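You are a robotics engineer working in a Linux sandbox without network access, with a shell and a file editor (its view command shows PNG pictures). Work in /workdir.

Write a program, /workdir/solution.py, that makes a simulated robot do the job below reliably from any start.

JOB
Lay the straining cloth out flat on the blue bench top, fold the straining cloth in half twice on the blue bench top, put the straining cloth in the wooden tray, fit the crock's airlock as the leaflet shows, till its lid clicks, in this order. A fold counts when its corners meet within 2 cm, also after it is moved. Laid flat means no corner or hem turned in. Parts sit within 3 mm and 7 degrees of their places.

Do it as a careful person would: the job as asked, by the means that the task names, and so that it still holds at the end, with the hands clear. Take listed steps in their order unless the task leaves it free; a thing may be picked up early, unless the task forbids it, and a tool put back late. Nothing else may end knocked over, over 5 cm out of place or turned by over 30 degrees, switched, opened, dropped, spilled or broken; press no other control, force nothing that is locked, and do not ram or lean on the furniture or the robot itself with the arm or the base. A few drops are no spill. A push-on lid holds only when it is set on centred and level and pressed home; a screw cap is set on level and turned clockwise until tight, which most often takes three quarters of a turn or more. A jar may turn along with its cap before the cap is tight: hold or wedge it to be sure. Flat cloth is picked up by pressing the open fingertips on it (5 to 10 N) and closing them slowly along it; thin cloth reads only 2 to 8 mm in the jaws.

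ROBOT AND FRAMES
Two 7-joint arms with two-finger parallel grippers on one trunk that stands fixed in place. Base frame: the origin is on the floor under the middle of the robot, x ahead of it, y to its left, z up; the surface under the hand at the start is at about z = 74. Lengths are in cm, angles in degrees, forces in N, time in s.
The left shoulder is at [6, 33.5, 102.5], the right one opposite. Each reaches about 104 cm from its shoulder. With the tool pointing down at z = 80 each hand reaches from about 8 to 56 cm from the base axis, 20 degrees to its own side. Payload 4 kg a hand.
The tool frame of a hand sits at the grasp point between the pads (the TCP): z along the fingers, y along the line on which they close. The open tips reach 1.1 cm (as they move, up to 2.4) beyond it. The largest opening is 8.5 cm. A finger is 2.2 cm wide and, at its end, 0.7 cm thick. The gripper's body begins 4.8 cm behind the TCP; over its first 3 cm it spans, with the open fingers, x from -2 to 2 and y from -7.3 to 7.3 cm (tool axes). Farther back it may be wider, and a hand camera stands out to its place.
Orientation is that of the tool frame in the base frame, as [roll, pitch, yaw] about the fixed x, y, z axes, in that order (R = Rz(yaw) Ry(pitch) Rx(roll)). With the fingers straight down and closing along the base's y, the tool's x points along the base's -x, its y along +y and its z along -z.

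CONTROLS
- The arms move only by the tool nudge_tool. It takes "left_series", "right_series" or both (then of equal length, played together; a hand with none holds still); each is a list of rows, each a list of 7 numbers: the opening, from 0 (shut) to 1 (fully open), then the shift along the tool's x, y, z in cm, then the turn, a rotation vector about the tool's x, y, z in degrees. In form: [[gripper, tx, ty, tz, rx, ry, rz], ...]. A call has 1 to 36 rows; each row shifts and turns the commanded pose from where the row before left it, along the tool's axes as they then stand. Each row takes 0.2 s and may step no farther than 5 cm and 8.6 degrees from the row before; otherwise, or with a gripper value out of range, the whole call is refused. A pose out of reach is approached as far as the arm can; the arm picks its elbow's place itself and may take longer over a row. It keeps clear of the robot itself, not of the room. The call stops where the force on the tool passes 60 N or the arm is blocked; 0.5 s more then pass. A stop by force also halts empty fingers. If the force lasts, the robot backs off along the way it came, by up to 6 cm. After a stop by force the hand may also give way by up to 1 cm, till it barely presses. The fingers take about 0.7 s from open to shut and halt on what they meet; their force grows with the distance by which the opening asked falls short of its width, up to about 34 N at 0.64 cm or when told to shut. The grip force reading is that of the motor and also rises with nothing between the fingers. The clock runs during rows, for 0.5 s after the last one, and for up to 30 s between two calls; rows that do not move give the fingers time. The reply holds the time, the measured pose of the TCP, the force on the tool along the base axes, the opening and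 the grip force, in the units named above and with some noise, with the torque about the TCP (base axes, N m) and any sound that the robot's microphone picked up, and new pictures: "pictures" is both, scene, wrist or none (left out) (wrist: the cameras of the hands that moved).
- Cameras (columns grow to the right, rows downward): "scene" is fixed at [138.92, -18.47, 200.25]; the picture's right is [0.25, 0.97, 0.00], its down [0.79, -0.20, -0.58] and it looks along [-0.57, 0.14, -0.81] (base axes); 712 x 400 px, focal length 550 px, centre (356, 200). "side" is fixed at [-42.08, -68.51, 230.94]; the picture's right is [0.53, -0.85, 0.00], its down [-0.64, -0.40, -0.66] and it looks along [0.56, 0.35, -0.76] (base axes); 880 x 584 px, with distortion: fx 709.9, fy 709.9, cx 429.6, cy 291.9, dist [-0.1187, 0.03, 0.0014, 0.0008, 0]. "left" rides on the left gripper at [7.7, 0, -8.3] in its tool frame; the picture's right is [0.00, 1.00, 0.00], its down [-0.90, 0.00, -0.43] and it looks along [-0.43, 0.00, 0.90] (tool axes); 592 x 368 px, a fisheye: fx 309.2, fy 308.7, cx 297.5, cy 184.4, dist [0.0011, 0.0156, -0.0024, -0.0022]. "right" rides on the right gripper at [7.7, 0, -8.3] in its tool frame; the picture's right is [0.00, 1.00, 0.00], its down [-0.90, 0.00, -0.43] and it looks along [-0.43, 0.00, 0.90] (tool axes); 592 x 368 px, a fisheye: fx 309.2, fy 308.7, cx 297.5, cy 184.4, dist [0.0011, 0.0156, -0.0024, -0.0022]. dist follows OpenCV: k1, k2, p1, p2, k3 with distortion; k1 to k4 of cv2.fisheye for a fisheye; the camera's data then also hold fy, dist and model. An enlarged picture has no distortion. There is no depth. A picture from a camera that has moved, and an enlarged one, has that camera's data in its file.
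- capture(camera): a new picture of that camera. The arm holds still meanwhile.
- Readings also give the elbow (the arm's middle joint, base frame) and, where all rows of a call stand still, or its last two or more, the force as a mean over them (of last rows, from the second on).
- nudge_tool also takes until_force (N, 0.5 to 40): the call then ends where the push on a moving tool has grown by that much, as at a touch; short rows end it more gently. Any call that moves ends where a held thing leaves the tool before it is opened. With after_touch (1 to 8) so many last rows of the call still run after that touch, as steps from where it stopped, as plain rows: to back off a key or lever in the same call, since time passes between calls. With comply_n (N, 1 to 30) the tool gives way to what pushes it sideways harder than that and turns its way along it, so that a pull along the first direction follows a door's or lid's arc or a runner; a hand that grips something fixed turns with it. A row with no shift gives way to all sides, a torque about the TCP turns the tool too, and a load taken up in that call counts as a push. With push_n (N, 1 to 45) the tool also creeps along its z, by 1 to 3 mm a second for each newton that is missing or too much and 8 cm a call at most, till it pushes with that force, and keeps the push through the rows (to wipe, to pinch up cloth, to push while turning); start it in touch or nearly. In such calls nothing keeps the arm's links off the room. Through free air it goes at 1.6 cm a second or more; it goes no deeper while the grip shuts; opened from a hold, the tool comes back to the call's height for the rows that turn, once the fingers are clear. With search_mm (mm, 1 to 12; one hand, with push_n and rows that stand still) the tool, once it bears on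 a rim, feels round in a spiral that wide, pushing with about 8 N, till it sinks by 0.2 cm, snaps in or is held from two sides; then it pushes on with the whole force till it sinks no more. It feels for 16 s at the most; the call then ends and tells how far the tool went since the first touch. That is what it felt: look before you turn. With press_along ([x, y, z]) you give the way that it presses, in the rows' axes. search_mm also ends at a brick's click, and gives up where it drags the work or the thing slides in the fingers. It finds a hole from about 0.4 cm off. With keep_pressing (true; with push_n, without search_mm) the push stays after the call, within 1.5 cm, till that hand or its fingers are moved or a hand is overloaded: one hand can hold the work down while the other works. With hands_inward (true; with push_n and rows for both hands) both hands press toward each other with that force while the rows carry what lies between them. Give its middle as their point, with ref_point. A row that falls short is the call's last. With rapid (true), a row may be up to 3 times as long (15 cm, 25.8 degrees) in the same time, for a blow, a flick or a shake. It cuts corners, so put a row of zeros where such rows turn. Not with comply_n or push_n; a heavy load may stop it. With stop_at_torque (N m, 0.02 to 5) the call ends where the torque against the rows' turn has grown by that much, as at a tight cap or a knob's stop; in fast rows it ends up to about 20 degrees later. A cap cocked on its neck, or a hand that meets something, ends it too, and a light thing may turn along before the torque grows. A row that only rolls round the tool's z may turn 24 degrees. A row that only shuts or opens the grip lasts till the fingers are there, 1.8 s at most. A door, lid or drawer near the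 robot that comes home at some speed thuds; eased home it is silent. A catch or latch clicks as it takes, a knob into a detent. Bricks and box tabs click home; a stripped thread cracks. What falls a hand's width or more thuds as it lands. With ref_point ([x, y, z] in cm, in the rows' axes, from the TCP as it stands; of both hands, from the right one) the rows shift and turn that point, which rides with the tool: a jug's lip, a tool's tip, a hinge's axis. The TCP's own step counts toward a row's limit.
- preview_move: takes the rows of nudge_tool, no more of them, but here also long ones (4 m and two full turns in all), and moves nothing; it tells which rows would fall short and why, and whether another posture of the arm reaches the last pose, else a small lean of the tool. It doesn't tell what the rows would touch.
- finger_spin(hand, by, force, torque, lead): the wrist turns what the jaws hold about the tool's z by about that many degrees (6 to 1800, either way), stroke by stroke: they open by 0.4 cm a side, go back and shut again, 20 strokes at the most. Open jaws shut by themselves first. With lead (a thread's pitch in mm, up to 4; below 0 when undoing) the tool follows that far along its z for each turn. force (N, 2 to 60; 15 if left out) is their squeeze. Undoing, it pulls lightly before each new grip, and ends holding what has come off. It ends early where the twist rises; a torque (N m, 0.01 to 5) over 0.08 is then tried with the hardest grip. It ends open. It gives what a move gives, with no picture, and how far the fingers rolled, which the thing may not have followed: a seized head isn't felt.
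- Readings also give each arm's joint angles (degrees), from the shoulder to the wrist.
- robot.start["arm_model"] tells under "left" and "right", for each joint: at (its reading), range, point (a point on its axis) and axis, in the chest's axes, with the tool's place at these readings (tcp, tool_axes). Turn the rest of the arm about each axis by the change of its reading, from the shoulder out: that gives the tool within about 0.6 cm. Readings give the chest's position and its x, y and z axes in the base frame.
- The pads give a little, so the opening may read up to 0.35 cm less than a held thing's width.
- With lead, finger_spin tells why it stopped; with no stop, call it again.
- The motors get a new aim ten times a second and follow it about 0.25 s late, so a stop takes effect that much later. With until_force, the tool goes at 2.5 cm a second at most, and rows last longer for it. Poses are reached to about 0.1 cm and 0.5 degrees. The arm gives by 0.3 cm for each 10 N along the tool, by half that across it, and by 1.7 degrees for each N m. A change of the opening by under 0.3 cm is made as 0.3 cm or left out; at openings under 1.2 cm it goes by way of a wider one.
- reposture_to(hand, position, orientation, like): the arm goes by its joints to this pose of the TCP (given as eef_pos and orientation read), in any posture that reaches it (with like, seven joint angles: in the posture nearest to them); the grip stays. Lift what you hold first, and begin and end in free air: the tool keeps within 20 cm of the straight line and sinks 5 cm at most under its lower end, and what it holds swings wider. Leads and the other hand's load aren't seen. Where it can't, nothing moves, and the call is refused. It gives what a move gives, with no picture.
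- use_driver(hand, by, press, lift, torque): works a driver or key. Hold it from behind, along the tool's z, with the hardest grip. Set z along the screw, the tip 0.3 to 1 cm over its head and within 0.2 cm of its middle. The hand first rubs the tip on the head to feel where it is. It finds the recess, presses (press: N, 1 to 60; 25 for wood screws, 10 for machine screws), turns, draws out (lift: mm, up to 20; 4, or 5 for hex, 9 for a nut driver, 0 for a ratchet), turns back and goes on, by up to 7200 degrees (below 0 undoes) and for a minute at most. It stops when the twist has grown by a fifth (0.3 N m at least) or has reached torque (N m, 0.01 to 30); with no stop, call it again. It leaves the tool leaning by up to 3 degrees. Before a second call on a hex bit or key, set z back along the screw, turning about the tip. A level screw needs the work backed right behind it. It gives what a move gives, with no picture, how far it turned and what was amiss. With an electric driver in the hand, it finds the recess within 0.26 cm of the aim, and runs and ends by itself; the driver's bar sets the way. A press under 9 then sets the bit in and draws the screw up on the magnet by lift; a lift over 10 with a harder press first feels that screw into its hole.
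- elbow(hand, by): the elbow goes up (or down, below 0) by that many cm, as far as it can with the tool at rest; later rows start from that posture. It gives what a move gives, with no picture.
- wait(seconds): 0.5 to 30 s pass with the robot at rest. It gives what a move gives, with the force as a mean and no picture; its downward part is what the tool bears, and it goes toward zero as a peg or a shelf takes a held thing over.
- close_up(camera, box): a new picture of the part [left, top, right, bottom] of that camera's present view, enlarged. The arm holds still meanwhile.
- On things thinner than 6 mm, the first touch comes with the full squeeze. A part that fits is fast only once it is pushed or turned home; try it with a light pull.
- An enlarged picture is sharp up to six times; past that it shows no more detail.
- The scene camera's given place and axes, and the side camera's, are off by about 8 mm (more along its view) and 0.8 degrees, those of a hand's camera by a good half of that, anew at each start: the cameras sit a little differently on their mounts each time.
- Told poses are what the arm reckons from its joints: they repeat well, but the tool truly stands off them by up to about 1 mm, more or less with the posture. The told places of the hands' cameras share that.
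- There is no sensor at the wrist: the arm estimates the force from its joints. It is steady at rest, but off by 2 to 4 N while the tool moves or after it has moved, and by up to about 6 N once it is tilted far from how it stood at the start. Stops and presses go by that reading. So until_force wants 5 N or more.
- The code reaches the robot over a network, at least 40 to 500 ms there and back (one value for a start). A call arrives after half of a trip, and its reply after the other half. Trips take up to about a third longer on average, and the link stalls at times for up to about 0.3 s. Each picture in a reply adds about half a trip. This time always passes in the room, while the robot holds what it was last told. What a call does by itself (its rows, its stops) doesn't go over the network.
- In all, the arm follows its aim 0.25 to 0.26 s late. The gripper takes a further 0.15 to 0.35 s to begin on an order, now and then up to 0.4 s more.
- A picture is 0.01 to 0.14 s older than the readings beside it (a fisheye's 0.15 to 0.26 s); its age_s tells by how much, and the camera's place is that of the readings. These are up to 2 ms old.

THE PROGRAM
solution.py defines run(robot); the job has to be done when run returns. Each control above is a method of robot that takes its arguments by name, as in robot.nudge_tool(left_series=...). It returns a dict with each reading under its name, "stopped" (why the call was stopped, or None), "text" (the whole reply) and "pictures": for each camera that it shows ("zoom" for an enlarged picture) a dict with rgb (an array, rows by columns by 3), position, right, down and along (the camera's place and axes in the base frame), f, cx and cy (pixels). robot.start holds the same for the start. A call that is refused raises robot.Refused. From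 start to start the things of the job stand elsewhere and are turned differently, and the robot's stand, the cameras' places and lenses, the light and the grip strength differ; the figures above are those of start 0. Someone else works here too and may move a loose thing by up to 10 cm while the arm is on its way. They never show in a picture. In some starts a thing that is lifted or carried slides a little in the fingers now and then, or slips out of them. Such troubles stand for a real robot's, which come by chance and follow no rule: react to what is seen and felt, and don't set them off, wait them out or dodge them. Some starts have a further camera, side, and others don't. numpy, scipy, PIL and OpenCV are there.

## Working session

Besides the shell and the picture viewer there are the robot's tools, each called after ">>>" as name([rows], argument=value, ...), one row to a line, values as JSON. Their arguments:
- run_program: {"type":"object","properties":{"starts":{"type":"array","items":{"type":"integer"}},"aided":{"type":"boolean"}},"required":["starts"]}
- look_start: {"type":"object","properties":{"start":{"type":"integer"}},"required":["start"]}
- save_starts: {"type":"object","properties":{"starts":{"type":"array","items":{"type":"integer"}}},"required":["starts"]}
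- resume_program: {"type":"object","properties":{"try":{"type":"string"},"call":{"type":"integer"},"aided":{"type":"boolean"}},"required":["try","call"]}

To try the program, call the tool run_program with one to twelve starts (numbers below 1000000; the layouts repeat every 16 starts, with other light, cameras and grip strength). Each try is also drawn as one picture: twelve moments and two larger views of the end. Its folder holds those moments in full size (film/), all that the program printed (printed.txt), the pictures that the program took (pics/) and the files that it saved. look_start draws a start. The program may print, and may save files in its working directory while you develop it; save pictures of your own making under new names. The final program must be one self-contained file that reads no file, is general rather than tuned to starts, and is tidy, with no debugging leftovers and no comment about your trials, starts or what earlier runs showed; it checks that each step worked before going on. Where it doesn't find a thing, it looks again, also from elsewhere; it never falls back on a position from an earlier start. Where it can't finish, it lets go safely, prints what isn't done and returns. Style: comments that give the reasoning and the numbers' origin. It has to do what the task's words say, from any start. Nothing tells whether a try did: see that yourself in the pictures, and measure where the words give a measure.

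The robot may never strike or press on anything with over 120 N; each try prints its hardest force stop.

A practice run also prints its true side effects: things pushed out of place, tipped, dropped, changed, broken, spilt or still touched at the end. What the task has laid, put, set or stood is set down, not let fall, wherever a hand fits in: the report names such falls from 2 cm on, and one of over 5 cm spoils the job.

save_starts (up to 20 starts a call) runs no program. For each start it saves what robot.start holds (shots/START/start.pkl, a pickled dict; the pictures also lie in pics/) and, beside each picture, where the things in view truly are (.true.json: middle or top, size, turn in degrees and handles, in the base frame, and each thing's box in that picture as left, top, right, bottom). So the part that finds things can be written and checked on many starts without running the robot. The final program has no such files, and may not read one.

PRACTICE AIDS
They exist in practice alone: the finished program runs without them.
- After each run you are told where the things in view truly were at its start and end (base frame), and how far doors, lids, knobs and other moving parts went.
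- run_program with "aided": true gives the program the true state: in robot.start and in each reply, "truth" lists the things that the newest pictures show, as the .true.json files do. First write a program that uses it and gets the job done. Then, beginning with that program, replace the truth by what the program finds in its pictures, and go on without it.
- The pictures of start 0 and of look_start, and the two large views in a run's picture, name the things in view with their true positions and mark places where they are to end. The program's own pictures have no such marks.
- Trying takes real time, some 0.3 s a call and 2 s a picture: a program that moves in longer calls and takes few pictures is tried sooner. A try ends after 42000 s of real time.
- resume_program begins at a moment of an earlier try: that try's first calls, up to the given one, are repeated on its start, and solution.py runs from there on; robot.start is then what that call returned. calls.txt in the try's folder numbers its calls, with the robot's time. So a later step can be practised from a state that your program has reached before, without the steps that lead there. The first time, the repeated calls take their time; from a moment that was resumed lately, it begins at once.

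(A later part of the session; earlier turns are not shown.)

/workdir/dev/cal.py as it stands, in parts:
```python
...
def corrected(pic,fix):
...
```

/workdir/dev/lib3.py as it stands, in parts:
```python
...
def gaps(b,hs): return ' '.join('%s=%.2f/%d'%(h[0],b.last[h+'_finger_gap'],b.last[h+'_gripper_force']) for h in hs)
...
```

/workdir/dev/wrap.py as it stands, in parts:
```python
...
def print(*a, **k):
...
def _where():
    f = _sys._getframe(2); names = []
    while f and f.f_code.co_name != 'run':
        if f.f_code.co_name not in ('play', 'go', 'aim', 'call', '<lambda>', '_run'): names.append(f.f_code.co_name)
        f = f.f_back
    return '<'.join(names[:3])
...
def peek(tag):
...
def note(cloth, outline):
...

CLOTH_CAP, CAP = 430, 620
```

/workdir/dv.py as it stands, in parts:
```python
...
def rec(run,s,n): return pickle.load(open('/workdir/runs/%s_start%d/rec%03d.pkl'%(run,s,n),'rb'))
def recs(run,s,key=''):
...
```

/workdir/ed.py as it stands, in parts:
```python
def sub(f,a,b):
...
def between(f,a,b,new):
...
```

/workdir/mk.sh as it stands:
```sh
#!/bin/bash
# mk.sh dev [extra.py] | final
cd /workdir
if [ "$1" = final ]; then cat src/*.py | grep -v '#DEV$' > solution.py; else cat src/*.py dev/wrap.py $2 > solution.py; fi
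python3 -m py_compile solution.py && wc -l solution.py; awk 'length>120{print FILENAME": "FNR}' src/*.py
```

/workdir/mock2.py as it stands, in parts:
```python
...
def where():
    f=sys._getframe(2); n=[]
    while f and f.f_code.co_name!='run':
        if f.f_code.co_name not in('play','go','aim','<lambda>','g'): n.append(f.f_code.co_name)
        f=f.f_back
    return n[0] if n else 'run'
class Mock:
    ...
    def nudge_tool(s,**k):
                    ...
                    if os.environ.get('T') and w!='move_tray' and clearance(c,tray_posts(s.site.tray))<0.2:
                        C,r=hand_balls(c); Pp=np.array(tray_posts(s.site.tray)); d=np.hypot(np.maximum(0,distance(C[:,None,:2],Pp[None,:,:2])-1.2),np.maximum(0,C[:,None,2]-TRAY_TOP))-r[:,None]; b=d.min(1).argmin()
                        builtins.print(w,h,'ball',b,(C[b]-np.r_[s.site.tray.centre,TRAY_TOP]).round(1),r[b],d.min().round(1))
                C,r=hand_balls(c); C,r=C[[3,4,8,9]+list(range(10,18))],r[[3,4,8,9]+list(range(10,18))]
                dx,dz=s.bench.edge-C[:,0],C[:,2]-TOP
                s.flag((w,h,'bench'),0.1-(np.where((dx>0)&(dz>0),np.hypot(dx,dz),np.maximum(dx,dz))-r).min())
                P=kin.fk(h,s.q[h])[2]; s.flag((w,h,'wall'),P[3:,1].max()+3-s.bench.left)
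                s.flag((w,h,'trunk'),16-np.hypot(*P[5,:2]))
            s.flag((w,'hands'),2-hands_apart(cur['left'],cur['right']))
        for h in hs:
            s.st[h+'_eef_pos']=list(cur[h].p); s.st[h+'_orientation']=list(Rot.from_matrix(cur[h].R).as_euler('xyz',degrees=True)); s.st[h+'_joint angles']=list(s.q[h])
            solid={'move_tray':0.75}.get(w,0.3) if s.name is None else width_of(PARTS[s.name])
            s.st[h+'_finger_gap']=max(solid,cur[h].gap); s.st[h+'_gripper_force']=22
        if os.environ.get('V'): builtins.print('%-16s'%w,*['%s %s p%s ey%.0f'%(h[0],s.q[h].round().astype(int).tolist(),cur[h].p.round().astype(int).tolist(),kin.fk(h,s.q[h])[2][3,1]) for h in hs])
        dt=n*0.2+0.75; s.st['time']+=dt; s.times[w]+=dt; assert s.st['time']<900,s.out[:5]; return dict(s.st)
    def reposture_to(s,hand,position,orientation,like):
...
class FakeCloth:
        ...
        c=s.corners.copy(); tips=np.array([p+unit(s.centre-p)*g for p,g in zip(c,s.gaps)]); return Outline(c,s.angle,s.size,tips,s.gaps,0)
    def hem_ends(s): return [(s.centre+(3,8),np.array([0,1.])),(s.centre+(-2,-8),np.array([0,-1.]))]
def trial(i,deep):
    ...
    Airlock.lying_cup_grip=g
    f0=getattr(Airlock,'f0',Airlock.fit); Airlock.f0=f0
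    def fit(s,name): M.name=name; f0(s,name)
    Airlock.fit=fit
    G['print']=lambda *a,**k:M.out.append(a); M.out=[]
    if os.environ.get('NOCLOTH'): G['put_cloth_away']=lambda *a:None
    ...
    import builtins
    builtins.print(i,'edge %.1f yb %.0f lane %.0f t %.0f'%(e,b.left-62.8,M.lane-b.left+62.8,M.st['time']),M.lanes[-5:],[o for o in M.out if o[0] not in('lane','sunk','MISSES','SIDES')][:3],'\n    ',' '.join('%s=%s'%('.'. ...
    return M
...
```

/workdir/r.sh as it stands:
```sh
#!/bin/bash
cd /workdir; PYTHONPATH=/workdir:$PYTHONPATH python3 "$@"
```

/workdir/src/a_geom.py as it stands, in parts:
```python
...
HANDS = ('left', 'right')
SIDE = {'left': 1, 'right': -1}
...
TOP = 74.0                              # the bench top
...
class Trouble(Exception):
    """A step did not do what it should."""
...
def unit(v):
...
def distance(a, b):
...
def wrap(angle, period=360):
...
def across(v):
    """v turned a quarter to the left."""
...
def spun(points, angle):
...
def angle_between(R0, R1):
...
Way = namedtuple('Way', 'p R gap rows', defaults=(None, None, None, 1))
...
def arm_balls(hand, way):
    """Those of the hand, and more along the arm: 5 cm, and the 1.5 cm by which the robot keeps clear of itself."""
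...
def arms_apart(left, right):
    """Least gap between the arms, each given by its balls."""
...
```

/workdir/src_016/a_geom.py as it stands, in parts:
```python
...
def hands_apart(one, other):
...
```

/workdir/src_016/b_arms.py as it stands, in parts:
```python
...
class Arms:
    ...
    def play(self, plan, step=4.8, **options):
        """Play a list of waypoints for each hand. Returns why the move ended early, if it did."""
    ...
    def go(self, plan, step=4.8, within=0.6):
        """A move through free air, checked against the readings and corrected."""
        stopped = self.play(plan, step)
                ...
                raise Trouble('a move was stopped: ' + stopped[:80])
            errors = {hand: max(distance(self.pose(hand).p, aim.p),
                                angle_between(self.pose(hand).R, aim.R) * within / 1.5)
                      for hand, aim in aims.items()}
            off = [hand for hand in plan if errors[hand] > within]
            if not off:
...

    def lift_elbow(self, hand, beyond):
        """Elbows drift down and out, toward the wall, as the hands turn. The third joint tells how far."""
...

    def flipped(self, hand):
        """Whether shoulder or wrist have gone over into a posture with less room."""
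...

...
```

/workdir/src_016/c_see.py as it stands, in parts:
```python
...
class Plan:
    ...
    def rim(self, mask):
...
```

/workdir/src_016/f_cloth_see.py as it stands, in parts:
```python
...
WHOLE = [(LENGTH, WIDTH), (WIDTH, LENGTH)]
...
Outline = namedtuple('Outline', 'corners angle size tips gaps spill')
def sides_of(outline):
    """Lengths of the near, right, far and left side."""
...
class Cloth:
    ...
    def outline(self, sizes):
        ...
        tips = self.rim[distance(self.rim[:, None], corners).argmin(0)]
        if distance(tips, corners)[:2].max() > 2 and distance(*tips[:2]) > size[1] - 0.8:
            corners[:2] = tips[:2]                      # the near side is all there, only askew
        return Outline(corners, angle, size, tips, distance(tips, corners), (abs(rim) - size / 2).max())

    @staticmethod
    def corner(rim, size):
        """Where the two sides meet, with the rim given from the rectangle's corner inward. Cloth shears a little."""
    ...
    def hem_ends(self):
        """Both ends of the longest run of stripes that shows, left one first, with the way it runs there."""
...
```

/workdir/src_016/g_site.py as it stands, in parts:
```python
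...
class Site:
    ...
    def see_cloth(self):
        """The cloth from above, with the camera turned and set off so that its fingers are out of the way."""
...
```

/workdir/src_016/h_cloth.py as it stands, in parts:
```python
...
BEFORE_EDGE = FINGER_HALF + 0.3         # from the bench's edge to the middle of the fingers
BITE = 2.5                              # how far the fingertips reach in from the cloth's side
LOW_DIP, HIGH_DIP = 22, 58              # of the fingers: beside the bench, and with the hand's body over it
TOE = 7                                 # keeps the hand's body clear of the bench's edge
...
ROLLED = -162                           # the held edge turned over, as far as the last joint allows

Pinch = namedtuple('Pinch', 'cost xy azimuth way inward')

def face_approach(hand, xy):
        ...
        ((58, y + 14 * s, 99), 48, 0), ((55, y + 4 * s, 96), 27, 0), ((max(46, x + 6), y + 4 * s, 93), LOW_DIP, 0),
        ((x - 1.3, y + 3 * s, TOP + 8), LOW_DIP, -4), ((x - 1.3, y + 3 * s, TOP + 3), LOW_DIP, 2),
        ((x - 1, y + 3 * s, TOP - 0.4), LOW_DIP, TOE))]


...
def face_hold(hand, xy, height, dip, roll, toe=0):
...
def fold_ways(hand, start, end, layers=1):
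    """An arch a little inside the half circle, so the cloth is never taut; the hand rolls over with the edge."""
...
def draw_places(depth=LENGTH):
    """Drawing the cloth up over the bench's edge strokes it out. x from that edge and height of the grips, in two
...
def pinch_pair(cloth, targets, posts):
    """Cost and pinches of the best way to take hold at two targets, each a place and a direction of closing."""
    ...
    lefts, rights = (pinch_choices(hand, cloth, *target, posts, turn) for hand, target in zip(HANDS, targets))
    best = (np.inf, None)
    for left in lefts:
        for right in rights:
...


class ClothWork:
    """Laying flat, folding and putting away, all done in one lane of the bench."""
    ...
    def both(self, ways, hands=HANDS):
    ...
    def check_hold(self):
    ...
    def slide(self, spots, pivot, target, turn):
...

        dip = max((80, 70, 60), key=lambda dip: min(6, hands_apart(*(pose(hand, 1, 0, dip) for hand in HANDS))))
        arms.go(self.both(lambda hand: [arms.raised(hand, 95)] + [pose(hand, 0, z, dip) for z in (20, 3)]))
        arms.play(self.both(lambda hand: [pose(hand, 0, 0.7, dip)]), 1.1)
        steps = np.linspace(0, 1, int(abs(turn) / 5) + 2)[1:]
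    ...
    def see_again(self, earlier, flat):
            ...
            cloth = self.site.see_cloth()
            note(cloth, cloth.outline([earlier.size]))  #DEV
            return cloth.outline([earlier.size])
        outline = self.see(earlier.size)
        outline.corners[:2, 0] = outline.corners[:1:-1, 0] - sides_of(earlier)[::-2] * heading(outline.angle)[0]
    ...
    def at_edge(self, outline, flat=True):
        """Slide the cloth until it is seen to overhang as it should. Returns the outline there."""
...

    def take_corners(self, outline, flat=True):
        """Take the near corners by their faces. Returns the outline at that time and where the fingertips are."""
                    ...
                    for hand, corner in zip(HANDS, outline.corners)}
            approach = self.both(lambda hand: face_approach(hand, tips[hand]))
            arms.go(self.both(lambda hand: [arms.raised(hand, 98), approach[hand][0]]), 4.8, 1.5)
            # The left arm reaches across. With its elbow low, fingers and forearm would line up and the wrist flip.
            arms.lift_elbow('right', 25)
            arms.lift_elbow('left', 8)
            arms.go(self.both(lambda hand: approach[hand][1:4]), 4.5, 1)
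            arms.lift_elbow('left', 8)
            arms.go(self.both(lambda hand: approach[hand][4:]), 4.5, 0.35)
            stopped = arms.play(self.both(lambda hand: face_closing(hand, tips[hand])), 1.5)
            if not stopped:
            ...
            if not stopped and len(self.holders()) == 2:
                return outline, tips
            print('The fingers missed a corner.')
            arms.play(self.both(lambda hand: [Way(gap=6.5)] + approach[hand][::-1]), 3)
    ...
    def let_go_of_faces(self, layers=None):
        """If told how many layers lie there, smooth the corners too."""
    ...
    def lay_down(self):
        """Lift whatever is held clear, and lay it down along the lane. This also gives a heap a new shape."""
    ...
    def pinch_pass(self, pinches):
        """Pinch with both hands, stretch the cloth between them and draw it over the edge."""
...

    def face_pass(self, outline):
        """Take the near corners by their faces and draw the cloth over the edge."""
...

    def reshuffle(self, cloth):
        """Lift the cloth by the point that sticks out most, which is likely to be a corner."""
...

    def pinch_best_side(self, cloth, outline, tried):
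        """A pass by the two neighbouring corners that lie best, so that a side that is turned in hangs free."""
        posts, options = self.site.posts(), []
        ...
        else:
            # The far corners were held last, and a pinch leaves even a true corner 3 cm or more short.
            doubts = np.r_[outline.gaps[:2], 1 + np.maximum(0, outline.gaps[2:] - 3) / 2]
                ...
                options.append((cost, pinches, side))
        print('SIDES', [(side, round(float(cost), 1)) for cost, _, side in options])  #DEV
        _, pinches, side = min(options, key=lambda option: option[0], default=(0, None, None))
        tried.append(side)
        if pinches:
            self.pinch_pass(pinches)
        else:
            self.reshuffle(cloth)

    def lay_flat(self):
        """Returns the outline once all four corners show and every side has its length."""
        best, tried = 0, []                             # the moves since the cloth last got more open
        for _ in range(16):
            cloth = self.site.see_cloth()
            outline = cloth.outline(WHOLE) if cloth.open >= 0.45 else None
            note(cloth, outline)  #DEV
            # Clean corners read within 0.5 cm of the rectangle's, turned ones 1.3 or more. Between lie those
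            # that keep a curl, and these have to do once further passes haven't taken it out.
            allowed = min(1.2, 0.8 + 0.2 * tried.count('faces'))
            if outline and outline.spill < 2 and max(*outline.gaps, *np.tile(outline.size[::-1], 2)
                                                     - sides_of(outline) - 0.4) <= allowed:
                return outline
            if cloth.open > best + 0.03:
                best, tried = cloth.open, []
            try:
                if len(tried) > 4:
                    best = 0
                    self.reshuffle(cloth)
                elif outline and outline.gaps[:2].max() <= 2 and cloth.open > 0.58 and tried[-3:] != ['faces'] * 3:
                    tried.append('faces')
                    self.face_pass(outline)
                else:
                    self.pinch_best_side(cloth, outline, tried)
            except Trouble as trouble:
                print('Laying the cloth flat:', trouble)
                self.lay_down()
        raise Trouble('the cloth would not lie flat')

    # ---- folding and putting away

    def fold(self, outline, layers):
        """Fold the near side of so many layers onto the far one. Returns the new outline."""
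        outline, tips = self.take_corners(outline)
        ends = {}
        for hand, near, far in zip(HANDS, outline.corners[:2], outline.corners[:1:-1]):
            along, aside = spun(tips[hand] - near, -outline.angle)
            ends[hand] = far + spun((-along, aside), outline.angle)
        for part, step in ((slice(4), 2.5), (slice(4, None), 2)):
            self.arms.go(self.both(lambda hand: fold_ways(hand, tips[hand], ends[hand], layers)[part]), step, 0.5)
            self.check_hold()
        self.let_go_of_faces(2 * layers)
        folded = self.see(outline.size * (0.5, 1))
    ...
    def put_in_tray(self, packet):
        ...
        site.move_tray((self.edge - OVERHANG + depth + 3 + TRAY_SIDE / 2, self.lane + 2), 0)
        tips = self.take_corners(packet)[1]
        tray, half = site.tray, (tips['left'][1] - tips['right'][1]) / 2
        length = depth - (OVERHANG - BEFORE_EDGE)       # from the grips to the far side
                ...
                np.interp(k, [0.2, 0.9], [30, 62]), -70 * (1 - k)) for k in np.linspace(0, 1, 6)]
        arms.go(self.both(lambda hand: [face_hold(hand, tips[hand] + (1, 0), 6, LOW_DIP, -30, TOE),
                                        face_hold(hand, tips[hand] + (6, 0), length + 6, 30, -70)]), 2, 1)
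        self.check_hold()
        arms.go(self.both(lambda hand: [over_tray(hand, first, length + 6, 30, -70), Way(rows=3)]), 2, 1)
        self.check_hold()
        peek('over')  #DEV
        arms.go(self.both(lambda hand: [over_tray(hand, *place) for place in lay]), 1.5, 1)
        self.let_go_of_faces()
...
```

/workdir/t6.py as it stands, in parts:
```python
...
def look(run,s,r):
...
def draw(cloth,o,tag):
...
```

```bash
cd /workdir; cat > e3.py <<'EOF'
from ed import *
# ---- arms
sub('b_arms.py','''            errors = {hand: max(distance(self.pose(hand).p, aim.p),
                                angle_between(self.pose(hand).R, aim.R) * within / 1.5)
                      for hand, aim in aims.items()}
''','''            errors = {hand: max(distance(self.pose(hand).p, aim.p), (angle_between(self.pose(hand).R, aim.R) - 1) / 2)
                      for hand, aim in aims.items()}
''')
sub('b_arms.py','''        """A move through free air, checked against the readings and corrected."""''',
'''        """A move through free air, checked against the readings and corrected. Two degrees count as 1 cm."""''')
sub('b_arms.py','''    def flipped(self, hand):''','''    def go_warily(self, plan, step=4.8):
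        """Where the left arm reaches across, a sinking elbow flips its wrist, so it is lifted at every waypoint."""
        for ways in zip(*plan.values()):
            self.go({hand: [way._replace(rows=5)] for hand, way in zip(plan, ways)}, step, 1.5)
            self.lift_elbow('left', 20)

    def flipped(self, hand):''')
# ---- seeing
sub('f_cloth_see.py','''    @staticmethod
    def corner(rim, size):''','''    def front(self, depth):
        """An outline from the near side alone, which holds even where another side is turned in."""
        def straight_part(angle):
            x = spun(self.rim, -angle)[:, 0]
            lines = x.min() + np.arange(0, 3, 0.1)
            votes = np.exp(-((x[:, None] - lines) / 0.5) ** 2).sum(0)
            return votes.max(), angle, lines[votes.argmax()]

        _, angle, line = max(map(straight_part, np.arange(-30, 30, 0.5)))
        x, y = spun(self.rim, -angle).T
        strip, near = y[abs(x - line - 1.75) < 1.25], []
        for end, inward in ((strip.max(), -1), (strip.min(), 1)):
            beside = x[(abs(y - end - 4 * inward) < 2) & (x < line + 2.5)]
            near.append((np.median(beside) if len(beside) else line, end))
        corners = spun(np.r_[near, np.array(near[::-1]) + (depth, 0)], angle)
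        tips = self.rim[distance(self.rim[:, None], corners).argmin(0)]
        return Outline(corners, angle, np.array([depth, np.ptp(strip)]), tips, distance(tips, corners), 0.0)

    @staticmethod
    def corner(rim, size):''')
sub('f_cloth_see.py','''        if distance(tips, corners)[:2].max() > 2 and distance(*tips[:2]) > size[1] - 0.8:
            corners[:2] = tips[:2]                      # the near side is all there, only askew
''','')
# ---- cloth
f='h_cloth.py'
sub(f,"Pinch = namedtuple('Pinch', 'cost xy azimuth way inward')","Pinch = namedtuple('Pinch', 'cost xy azimuth way inward')")
sub(f,'''        ((x - 1.3, y + 3 * s, TOP + 8), LOW_DIP, -4), ((x - 1.3, y + 3 * s, TOP + 3), LOW_DIP, 2),
        ((x - 1, y + 3 * s, TOP - 0.4), LOW_DIP, TOE))]''','''        ((max(38, x + 2), y + 3.5 * s, TOP + 14), LOW_DIP, -2), ((x - 1.3, y + 3 * s, TOP + 8), LOW_DIP, -4),
        ((x - 1.3, y + 3 * s, TOP + 3), LOW_DIP, 2), ((x - 1, y + 3 * s, TOP - 0.4), LOW_DIP, TOE))]''')
between(f,"    best = (np.inf, None)\n    for left in lefts:","class ClothWork","""    best, right_arms = (np.inf, None), [arm_balls('right', right.way) for right in rights]
    for left in lefts:
        left_arm = arm_balls('left', left.way)
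        for right, right_arm in zip(rights, right_arms):
            if left.cost + right.cost < best[0]:
                room = arms_apart(left_arm, right_arm)
                cost = left.cost + right.cost + 2 * max(0, 4 - room)
                if room > 1.5 and cost < best[0]:
                    best = (cost, {'left': left, 'right': right})
    return best


""")
sub(f,"""        dip = max((80, 70, 60), key=lambda dip: min(6, hands_apart(*(pose(hand, 1, 0, dip) for hand in HANDS))))
""","""        dip = max((80, 70, 60),
                  key=lambda dip: min(4, arms_apart(*(arm_balls(hand, pose(hand, 1, 0, dip)) for hand in HANDS))))
""")
sub(f,"""            note(cloth, cloth.outline([earlier.size]))  #DEV
            return cloth.outline([earlier.size])
""","""            note(cloth, cloth.front(earlier.size[0]))  #DEV
            return cloth.front(earlier.size[0])
""")
between(f,"    def take_corners(self","            approach = self.both",'''    def take_corners(self, outline, slack, flat=True):
        """Take the near corners by their faces. Returns the outline at that time and where the fingertips belong.

        Shutting draws the cloth taut, the more the thicker it is, so each hand then has to give some slack.
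        """
        arms = self.arms
        for _ in range(3):
            outline = self.at_edge(outline, flat)
            tips = {hand: np.array([self.edge - BEFORE_EDGE, corner[1] - BITE * SIDE[hand]])
                    for hand, corner in zip(HANDS, outline.corners)}
''')
between(f,"            # The left arm reaches across. With its elbow low","            stopped = arms.play(self.both(lambda hand: face_closing","""            arms.lift_elbow('right', 25)
            arms.lift_elbow('left', 8)
            arms.go_warily(self.both(lambda hand: approach[hand][1:5]), 4.5)
            arms.go(self.both(lambda hand: approach[hand][5:]), 4.5, 0.35)
""")
sub(f,"                return outline, tips\n","                return outline, self.both(lambda hand: tips[hand] - (0, slack * SIDE[hand]))\n")
between(f,"    def face_pass(self","    def reshuffle",'''    def face_pass(self, front):
        """Take the near corners by their faces and draw the cloth over the edge."""
        arms = self.arms
        tips = self.take_corners(front, 0.2, flat=False)[1]
        half, (hang, draw) = (tips['left'][1] - tips['right'][1]) / 2, draw_places(front.size[0])

        def pose(hand, x, height, dip, roll):
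            y = np.interp(height, [22, 39], [self.lane, max(self.lane, -20)])   # high up, the right wrist needs that
            return face_hold(hand, np.array([self.edge + x, y + half * SIDE[hand]]), height, dip, roll, -TOE)

        lift = [(0, 7, LOW_DIP, -20), (1, 14, 24, -45), (2, 22, 26, -70), (-1, 31, 28, -90)]
        arms.go_warily(self.both(lambda hand: [pose(hand, *place) for place in lift]), 2.5)
        self.check_hold()
        arms.go_warily(self.both(lambda hand: [pose(hand, *place, 30, -90) for place in hang]), 3.5)
        self.check_hold()
        arms.go(self.both(lambda hand: [pose(hand, *place, HIGH_DIP, ROLLED) for place in draw]), 2.5, 1)
        self.check_hold()
        self.let_go_of_faces(layers=1)

''')
between(f,"            # The far corners were held last, and a pinch","        print('SIDES'","""            for side, ends in {'near': [0, 1], 'right': [1, 2], 'left': [3, 0], 'far': [3, 2]}.items():
                cost, pinches = pinch_pair(cloth, [(outline.tips[k], unit(outline.corners[k] - cloth.centre))
                                                   for k in ends], posts)
                missing = distance(*outline.corners[ends]) - distance(*outline.tips[ends])
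                cost = missing + 0.2 * outline.gaps[ends].sum() + cost / 3 + 3 * tried.count(side) + 4 * (side == 'far')
                options.append((cost, pinches, side))
""")
sub(f,'''        """A pass by the two neighbouring corners that lie best, so that a side that is turned in hangs free."""''',
'''        """A pass by the side that is most nearly all there. The far one was held last, and is the least likely."""''')
between(f,"    def lay_flat(self):","    # ---- folding and putting away",'''    def lay_flat(self):
        """Returns the outline once all four corners show and every side has its length.

        A pass straightens the side that hangs down, but not one beside it that is turned in. Pinches keep turning
        sides in, so the faces are taken whenever the near side is straight, even if that holds such a flap fast:
        the next pass, by another side, then lets it hang.
        """
        best, moves, since = 0, [], 0                   # since counts the moves when the cloth last got more open
        for _ in range(20):
            cloth = self.site.see_cloth()
            outline = cloth.outline(WHOLE) if cloth.open >= 0.45 else None
            note(cloth, outline)  #DEV
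            if cloth.open > best + 0.03:
                best, since = cloth.open, len(moves)
            # Clean corners read within 0.5 cm of the rectangle's, turned ones 1.3 or more. Between lie those
            # that keep a curl, and these have to do once further passes haven't taken it out.
            allowed = min(1.2, 0.8 + 0.2 * moves[since:].count('faces'))
            if outline and outline.spill < 2 and max(*outline.gaps, *np.tile(outline.size[::-1], 2)
                                                     - sides_of(outline) - 0.4) <= allowed:
                return outline
            front = cloth.front(outline.size[0]) if cloth.open > 0.55 else None
            print('FRONT', front and (front.angle, front.size, front.gaps), moves)  #DEV
            repeats = 3 if front and front.size[1] > outline.size[1] - 2 else 1
            try:
                if len(moves) - since > 6:
                    best = 0
                    self.reshuffle(cloth)
                elif (front and front.gaps[:2].max() < 1.7 and front.size[1] > 23
                      and moves[-repeats:] != ['faces'] * repeats):
                    moves.append('faces')
                    self.face_pass(front)
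                else:
                    side, pinches = self.best_side(cloth, outline, moves[since:])
                    moves.append(side)
                    self.pinch_pass(pinches) if pinches else self.reshuffle(cloth)
            except Trouble as trouble:
                print('Laying the cloth flat:', trouble)
                self.lay_down()
        raise Trouble('the cloth would not lie flat')

''')
sub(f,"                    self.pinch_pass(pinches) if pinches else self.reshuffle(cloth)\n","""                    if pinches:
                        self.pinch_pass(pinches)
                    else:
                        self.reshuffle(cloth)
""")
sub(f,"    def pinch_best_side(self, cloth, outline, tried):","    def best_side(self, cloth, outline, tried):")
sub(f,'''"""A pass by the side that is most nearly all there. The far one was held last, and is the least likely."""''','''"""The side that is most nearly all there, and pinches at its ends. The far one was held last: least likely."""''')
sub(f,"""        _, pinches, side = min(options, key=lambda option: option[0], default=(0, None, None))
        tried.append(side)
        if pinches:
            self.pinch_pass(pinches)
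        else:
            self.reshuffle(cloth)
""","""        _, pinches, side = min(options, key=lambda option: option[0], default=(0, None, None))
        return side, pinches
""")
sub(f,"        outline, tips = self.take_corners(outline)\n        ends = {}","        outline, tips = self.take_corners(outline, 0.1 + 0.3 * layers)\n        ends = {}")
sub(f,"""        for part, step in ((slice(4), 2.5), (slice(4, None), 2)):
            self.arms.go(self.both(lambda hand: fold_ways(hand, tips[hand], ends[hand], layers)[part]), step, 0.5)
            self.check_hold()
""","""        ways = self.both(lambda hand: fold_ways(hand, tips[hand], ends[hand], layers))
        self.arms.go_warily(self.both(lambda hand: ways[hand][:4]), 2.5)
        self.check_hold()
        self.arms.go(self.both(lambda hand: ways[hand][4:]), 2, 0.7)
        self.check_hold()
""")
sub(f,"        tips = self.take_corners(packet)[1]\n","        tips = self.take_corners(packet, 0.6)[1]\n")
sub(f,"""        arms.go(self.both(lambda hand: [face_hold(hand, tips[hand] + (1, 0), 6, LOW_DIP, -30, TOE),
                                        face_hold(hand, tips[hand] + (6, 0), length + 6, 30, -70)]), 2, 1)
""","""        lift = [(1, 6, LOW_DIP, -25, TOE), (3.5, length / 2 + 6, 26, -50, TOE / 2), (6, length + 6, 30, -70)]
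        arms.go_warily(self.both(lambda hand: [face_hold(hand, tips[hand] + (x, 0), *rest) for x, *rest in lift]), 2)
""")
sub(f,"Way(rows=3)]), 2, 1)\n        self.check_hold()\n        peek('over')","Way(rows=3)]), 2, 1.2)\n        self.check_hold()\n        peek('over')")
sub(f,"for place in lay]), 1.5, 1)","for place in lay]), 1.5, 1.2)")
s=open('dev/wrap.py').read().replace("('play', 'go', 'aim',","('play', 'go', 'go_warily', 'aim',").replace("CLOTH_CAP, CAP = 430, 620","CLOTH_CAP, CAP = 700, 900"); open('dev/wrap.py','w').write(s)
s=open('mock2.py').read().replace("not in('play','go','aim'","not in('play','go','go_warily','aim'").replace("2-hands_apart(cur['left'],cur['right'])","1-arms_apart(arm_balls('left',cur['left']),arm_balls('right',cur['right']))").replace("    def hem_ends(s)","    def front(s,depth): return s.outline(0)\n    def hem_ends(s)").replace("'MISSES','SIDES'","'MISSES','SIDES','FRONT'").replace("s.st['time']<900","s.st['time']<1200"); open('mock2.py','w').write(s)
EOF
python3 e3.py && ./mk.sh dev && grep -n "hands_apart" src/* ; OMP_NUM_THREADS=1 timeout 550 ./r.sh mock2.py 1 0 2 5 11
```

```text
2058 solution.py
0 edge 37.2 yb -10 lane -13 t 606 [-13, -13, -13, -13, -13] [('Done.',)] 
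     pinch.hands=0.6 let_go_of_faces.left.tray=0.6 let_go_of_faces.right.tray=0.6
2 edge 37.2 yb -5 lane -13 t 622 [-18, -13, -13, -13, -13] [('cup cost', 0.3), ('Done.',)] 
     pinch.hands=0.6 let_go.right.tray=0.8 let_go_of_faces.right.tray=1.1 let_go_of_faces.left.tray=0.6
11 edge 32.2 yb -15 lane -13 t 612 [-16, -13, -13, -13, -13] [('Done.',)] 
     pinch.hands=2.6 let_go.right.tray=0.3 let_go_of_faces.right.tray=0.8 slide.hands=0.7 see_cloth.hands=2.5 let_go_of_faces.left.tray=0.6
5 edge 37.2 yb 0 lane -13 t 608 [-18, -13, -13, -13, -13] [('Done.',)] 
     pinch.hands=0.0 let_go.right.tray=0.8 let_go_of_faces.right.tray=1.1 let_go_of_faces.left.tray=0.6
{'survey': 7, 'measure_edge': 2, 'see_tray': 15, 'move_tray': 37, 'see_cloth': 49, 'pinch': 47, 'pinch_pass': 59, 'let_go': 9, 'slide': 55, 'take_corners': 58, 'elbow': 22, 'face_pass': 17, 'let_go_of_faces': 25, 'rest': 19, 'fold': 22, 'put_in_tray': 16, 'see_things': 4, 'come_over': 18, 'grip': 24, 'fit': 16, 'sight': 6, 'insert': 24, 'seat_home': 16, 'push': 11, 'run': 2}
```

```bash
cd /workdir; cat > t15.py <<'EOF'
from t6 import *
ims=[]
L=[(16,52),(16,65),(16,83),(16,111),(16,124),(16,137),(16,158),(17,32),(17,75),(17,88),(17,102),(17,191),(17,224),(18,32),(25,33),(25,47),(25,61),(25,97),(25,126),(25,142),(25,184),(25,210),(27,35),(27,76),(27,89),(27,116),(29,49),(29,77),(31,32),(22,54)]
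for s,n in L:
    r=rec('016',s,n); c,t,d,site=look('016',s,r); o=c.outline(WHOLE); f=c.front(o.size[0])
    print(s,n,'open %.2f'%c.open,'gaps',o.gaps,'front',f.angle,f.size,f.gaps)
    ims.append(cv2.resize(draw(c,f,'%d:%d'%(s,n)),(200,200),interpolation=cv2.INTER_AREA))
cv2.imwrite('v/a.png',np.vstack([np.hstack(ims[k:k+6]) for k in range(0,30,6)]))
EOF
./r.sh t15.py
```

```text
16 52 open 0.68 gaps [0.3 5.9 9.  6. ] front -10.5 [39.  28.2] [0.4 0.7 4.7 6.6]
16 65 open 0.74 gaps [5.6 0.1 5.6 6.7] front -12.5 [34.4 33.7] [0.3 0.3 6.2 6.8]
16 83 open 0.65 gaps [ 0.1 10.3  8.2  4.5] front 11.0 [39.  24.3] [0.3 0.3 6.  4.9]
16 111 open 0.67 gaps [7.7 0.2 6.1 9.5] front -7.0 [34.4 31.9] [0.5 0.2 6.4 8. ]
16 124 open 0.58 gaps [ 0.8 10.6 10.8  5.6] front 23.0 [39.  25.1] [ 0.5  1.5 10.7  9.9]
16 137 open 0.77 gaps [5.8 0.3 5.2 5.4] front -6.0 [34.4 34.2] [1.6 0.6 5.8 5.5]
16 158 open 0.83 gaps [0.6 0.4 5.6 5.9] front 0.0 [34.4 38.9] [0.5 0.4 5.9 5.5]
17 32 open 0.77 gaps [3.8 0.1 6.7 6.9] front 14.0 [39.  30.8] [0.4 0.2 7.2 4.7]
17 75 open 0.57 gaps [ 0.5  9.7 12.3  7.4] front 2.0 [34.4 30.2] [0.5 0.5 9.2 7.7]
17 88 open 0.66 gaps [8.8 0.2 3.6 9.3] front -16.0 [39.  26.5] [1.6 0.2 5.8 7.6]
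17 102 open 0.64 gaps [ 4.8  0.2  7.2 11.3] front -2.0 [39.  30.6] [1.2 0.2 7.3 9.1]
17 191 open 0.68 gaps [ 7.1  0.4  3.9 10.7] front -3.5 [34.4 32. ] [0.5 0.4 3.9 4.4]
17 224 open 0.78 gaps [0.2 1.4 5.9 7.3] front -1.0 [34.4 37.7] [0.1 1.5 5.7 6.1]
18 32 open 0.79 gaps [0.4 4.  8.7 2.8] front 9.5 [39.  31.1] [0.5 0.2 7.1 2.9]
25 33 open 0.62 gaps [ 0.5  4.5 11.9 11.8] front -19.5 [39.  30.5] [ 1.1  0.2  6.3 13.6]
25 47 open 0.64 gaps [ 0.1  8.3 10.   6. ] front 4.0 [39.  26.3] [0.2 0.3 6.6 6. ]
25 61 open 0.72 gaps [5.9 0.2 6.5 7.6] front -3.5 [34.4 34.2] [1.5 0.3 6.7 7.3]
25 97 open 0.67 gaps [8.2 0.1 4.5 7.4] front -1.0 [34.4 22.3] [1.2 0.2 5.  7. ]
25 126 open 0.77 gaps [3.2 0.4 5.  6. ] front 5.5 [34.4 36. ] [0.6 0.5 5.5 3.4]
25 142 open 0.73 gaps [0.2 3.6 9.1 3.3] front 10.0 [39. 31.] [0.3 0.5 7.1 4.2]
25 184 open 0.80 gaps [1.8 0.1 8.2 6.3] front 3.0 [39.  32.9] [0.8 0.5 8.8 7.5]
25 210 open 1.02 gaps [0.  1.4 0.3 0.7] front 0.5 [39.  33.5] [0.1 1.1 0.2 0.9]
27 35 open 0.69 gaps [ 5.5  0.2  7.8 11.2] front 8.0 [39.  29.1] [0.5 0.3 8.  6.3]
27 76 open 0.69 gaps [0.3 9.7 6.9 5.1] front 6.0 [34.4 29.5] [0.4 0.4 6.2 5.1]
27 89 open 0.73 gaps [6.9 0.  4.  7.9] front -7.5 [39.  28.1] [1.1 0.1 4.1 6.5]
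27 116 open 0.76 gaps [0.2 0.3 4.2 9.3] front -15.5 [39.  34.5] [ 0.4  0.6  5.  10.1]
29 49 open 0.74 gaps [3.  0.1 5.6 8.2] front -1.5 [34.4 36.3] [0.5 0.3 6.  7.8]
29 77 open 0.69 gaps [7.4 0.5 4.9 7.9] front -8.0 [34.4 31.8] [0.4 0.6 5.1 7.1]Traceback (most recent call last):
  File "/workdir/t15.py", line 5, in <module>
    r=rec('016',s,n); c,t,d,site=look('016',s,r); o=c.outline(WHOLE); f=c.front(o.size[0])
                                 ~~~~^^^^^^^^^^^
  File "/workdir/t6.py", line 8, in look
    site=S(); b=bench_of(s); site.bench=b._replace(edge=float(m.group(1))); site.things={}; site.tray=Tray(np.array([b.edge+55,b.right+12.8]),0,np.array([26.5,26.5]))
                ~~~~~~~~^^^
  File "/workdir/dv.py", line 47, in bench_of
    tb=LAY[s%16]['blue bench top_top']['top']; return Bench(tb[0]-34.8,tb[1]-62.8,tb[1]+62.8)
       ~~~^^^^^^
KeyError: 15
```

```bash
cd /workdir; sed -i 's/,(31,32),(22,54)\]/,(22,47),(22,54)]/' t15.py; ./r.sh t15.py >/dev/null; ls runs/016_start22 | grep -v -E '^(rec|c[0-9])'; cat runs/016_start22/printed.txt | head -20; cat > t16.py <<'EOF'
from dv import *
for d in sorted(glob.glob('runs/01[56]_start*')):
    run,s=d[5:8],int(d.split('start')[1]); last={}; out=[]
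    for r in recs(run,s):
        for k,t in r['truth'].items():
            p=np.array(t.get('centre',t.get('top',[0,0,0])))
            if k in last and 'cloth' not in k and distance(p[:2],last[k][:2])>1.5 and (p[2]<80 or 'crock' in k): out.append((r['n'],k,(p-last[k]).round(0).tolist(),r['where'].split('<')[-1]))
            last[k]=p
    print(run,s,out)
EOF
./r.sh t16.py | cut -c1-420
```

```text
calls.txt
film
film.png
log.txt
pics
printed.txt
solution.py
015 0 [(17, 'wooden tray_top', [27.0, -24.0, 0.0], 'move_tray'), (17, 'wooden tray', [27.0, -24.0, 0.0], 'move_tray')]
015 1 [(17, 'wooden tray_top', [30.0, -14.0, 0.0], 'move_tray'), (17, 'wooden tray', [30.0, -14.0, 0.0], 'move_tray'), (68, 'wooden tray_top', [-29.0, 13.0, 0.0], 'move_tray'), (68, 'wooden tray', [-29.0, 13.0, 0.0], 'move_tray')]
015 10 [(17, 'wooden tray_top', [22.0, -10.0, 0.0], 'move_tray'), (17, 'wooden tray', [22.0, -10.0, 0.0], 'move_tray'), (190, 'wooden tray_top', [-21.0, 10.0, 0.0], 'move_tray'), (190, 'wooden tray', [-21.0, 10.0, 0.0], 'move_tray')]
015 11 [(17, 'wooden tray_top', [34.0, -22.0, 0.0], 'move_tray'), (17, 'wooden tray', [34.0, -22.0, 0.0], 'move_tray'), (79, 'wooden tray_top', [-33.0, 22.0, 0.0], 'move_tray'), (79, 'wooden tray', [-33.0, 22.0, 0.0], 'move_tray'), (155, 'yellow float', [3.0, -1.0, -1.0], 'fit')]
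015 14 [(17, 'wooden tray_top', [27.0, -7.0, 0.0], 'move_tray'), (17, 'wooden tray', [27.0, -7.0, 0.0], 'move_tray')]
015 2 [(17, 'wooden tray_top', [31.0, -11.0, 0.0], 'move_tray'), (17, 'wooden tray', [31.0, -11.0, 0.0], 'move_tray'), (102, 'wooden tray_top', [-30.0, 11.0, 0.0], 'move_tray'), (102, 'wooden tray', [-30.0, 11.0, 0.0], 'move_tray')]
015 3 [(17, 'wooden tray_top', [30.0, -16.0, 0.0], 'move_tray'), (17, 'wooden tray', [30.0, -16.0, 0.0], 'move_tray'), (96, 'wooden tray_top', [-28.0, 15.0, 0.0], 'move_tray'), (96, 'wooden tray', [-28.0, 15.0, 0.0], 'move_tray')]
015 4 [(17, 'wooden tray_top', [34.0, -17.0, 0.0], 'move_tray'), (17, 'wooden tray', [34.0, -17.0, 0.0], 'move_tray'), (173, 'wooden tray_top', [-33.0, 17.0, 0.0], 'move_tray'), (173, 'wooden tray', [-33.0, 17.0, 0.0], 'move_tray')]
015 5 [(17, 'wooden tray_top', [34.0, -17.0, 0.0], 'move_tray'), (17, 'wooden tray', [34.0, -17.0, 0.0], 'move_tray'), (194, 'wooden tray_top', [-32.0, 17.0, 0.0], 'move_tray'), (194, 'wooden tray', [-32.0, 17.0, 0.0], 'move_tray')]
015 6 [(17, 'wooden tray_top', [28.0, -19.0, 0.0], 'move_tray'), (17, 'wooden tray', [28.0, -19.0, 0.0], 'move_tray'), (188, 'wooden tray_top', [-27.0, 19.0, 0.0], 'move_tray'), (188, 'wooden tray', [-27.0, 19.0, 0.0], 'move_tray')]
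015 7 [(17, 'wooden tray_top', [27.0, -14.0, 0.0], 'move_tray'), (17, 'wooden tray', [27.0, -14.0, 0.0], 'move_tray'), (98, 'wooden tray_top', [-26.0, 14.0, 0.0], 'move_tray'), (98, 'wooden tray', [-26.0, 14.0, 0.0], 'move_tray')]
015 8 [(17, 'wooden tray_top', [24.0, -14.0, 0.0], 'move_tray'), (17, 'wooden tray', [24.0, -14.0, 0.0], 'move_tray')]
016 16 [(17, 'wooden tray_top', [26.0, -24.0, 0.0], 'move_tray'), (17, 'wooden tray', [26.0, -24.0, 0.0], 'move_tray'), (249, 'wooden tray_top', [-25.0, 23.0, 0.0], 'move_tray'), (249, 'wooden tray', [-25.0, 23.0, 0.0], 'move_tray')]
016 17 [(17, 'wooden tray_top', [30.0, -14.0, 0.0], 'move_tray'), (17, 'wooden tray', [30.0, -14.0, 0.0], 'move_tray'), (254, 'wooden tray_top', [-29.0, 14.0, 0.0], 'move_tray'), (254, 'wooden tray', [-29.0, 14.0, 0.0], 'move_tray')]
016 18 [(17, 'wooden tray_top', [32.0, -11.0, 0.0], 'move_tray'), (17, 'wooden tray', [32.0, -11.0, 0.0], 'move_tray'), (238, 'rubber bung', [-9.0, 14.0, -18.0], 'fit'), (285, 'cider crock', [-2.0, 0.0, 0.0], 'seat_home')]
016 20 [(59, 'rubber bung', [-26.0, -45.0, 0.0], 'find_lying'), (71, 'rubber bung', [21.0, 0.0, 0.0], 'find_lying'), (85, 'rubber bung', [-19.0, -2.0, -0.0], 'fit')]
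016 21 [(50, 'rubber bung', [8.0, 1.0, 0.0], 'fit')]
016 22 [(17, 'wooden tray_top', [28.0, -20.0, 0.0], 'move_tray'), (17, 'wooden tray', [28.0, -20.0, 0.0], 'move_tray'), (173, 'wooden tray_top', [-19.0, 39.0, 0.0], 'move_tray'), (173, 'wooden tray', [-19.0, 39.0, 0.0], 'move_tray'), (205, 'wooden tray_top', [-9.0, -19.0, 0.0], 'move_tray'), (205, 'wooden tray', [-9.0, -19.0, 0.0], 'move_tray')]
016 23 [(17, 'wooden tray_top', [26.0, -14.0, 0.0], 'move_tray'), (17, 'wooden tray', [26.0, -14.0, 0.0], 'move_tray'), (183, 'red airlock lid', [1.0, -8.0, 0.0], 'fit')]
016 25 [(17, 'wooden tray_top', [28.0, -9.0, 0.0], 'move_tray'), (17, 'wooden tray', [28.0, -9.0, 0.0], 'move_tray'), (273, 'wooden tray_top', [-26.0, 9.0, 0.0], 'move_tray'), (273, 'wooden tray', [-26.0, 9.0, 0.0], 'move_tray')]
016 27 [(17, 'wooden tray_top', [34.0, -22.0, 0.0], 'move_tray'), (17, 'wooden tray', [34.0, -22.0, 0.0], 'move_tray'), (286, 'rubber bung', [-20.0, -8.0, -14.0], 'seat_home'), (286, 'airlock cup', [-9.0, -6.0, -2.0], 'seat_home')]
016 28 [(17, 'wooden tray_top', [23.0, -17.0, 0.0], 'move_tray'), (17, 'wooden tray', [23.0, -17.0, 0.0], 'move_tray')]
016 29 [(17, 'wooden tray_top', [24.0, -15.0, 0.0], 'move_tray'), (17, 'wooden tray', [24.0, -15.0, 0.0], 'move_tray'), (275, 'wooden tray_top', [-24.0, 14.0, 0.0], 'move_tray'), (275, 'wooden tray', [-24.0, 14.0, 0.0], 'move_tray')]
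016 31 [(17, 'wooden tray_top', [29.0, -16.0, 0.0], 'move_tray'), (17, 'wooden tray', [29.0, -16.0, 0.0], 'move_tray')]
```

View /workdir/v/a.png

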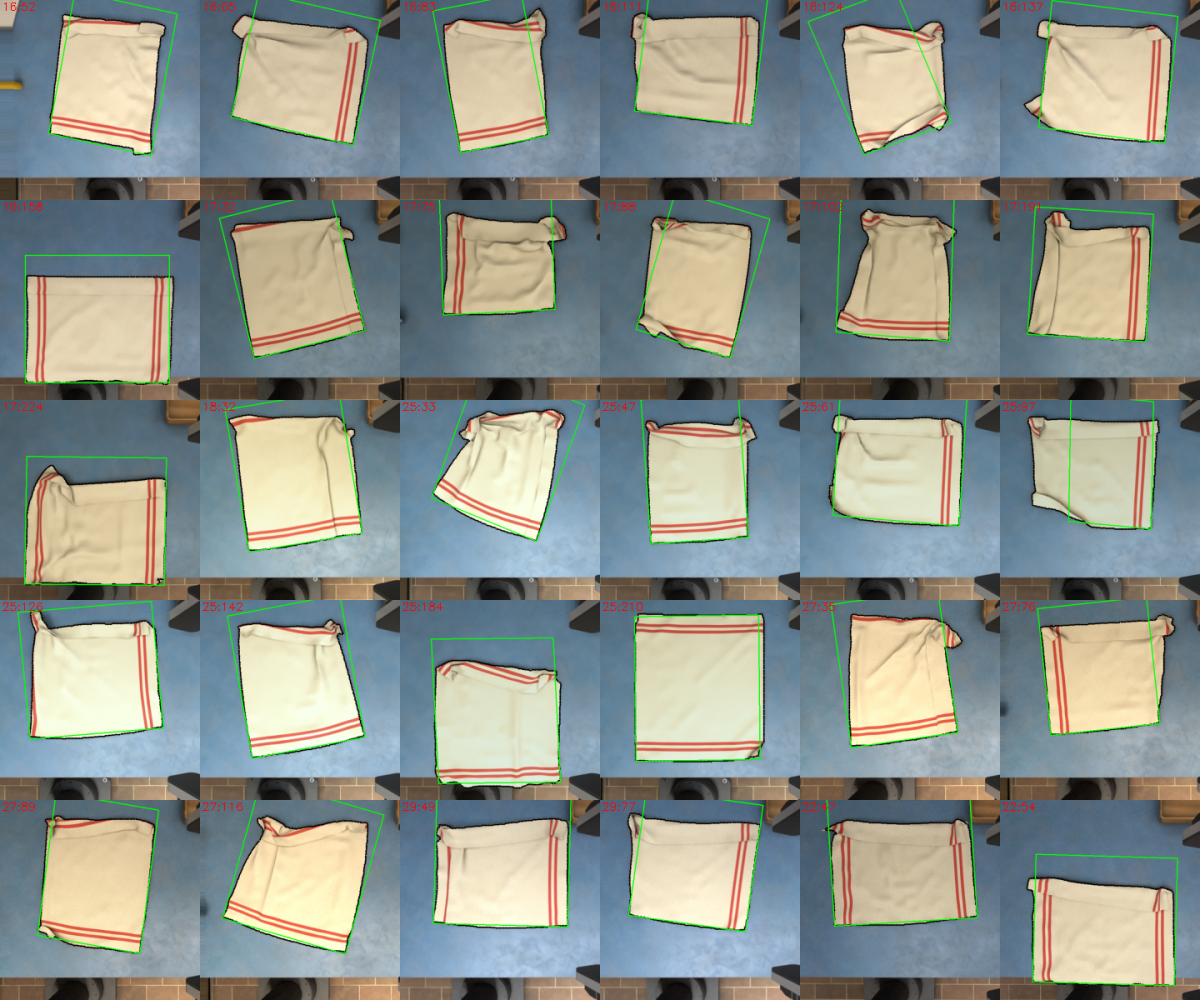

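```bash
cd /workdir; cat > dev/x17.py <<'EOF'

CLOTH_CAP, CAP = 640, 830
EOF
./mk.sh dev dev/x17.py; rm -rf src_017; cp -r src src_017
```

```text
2060 solution.py
```

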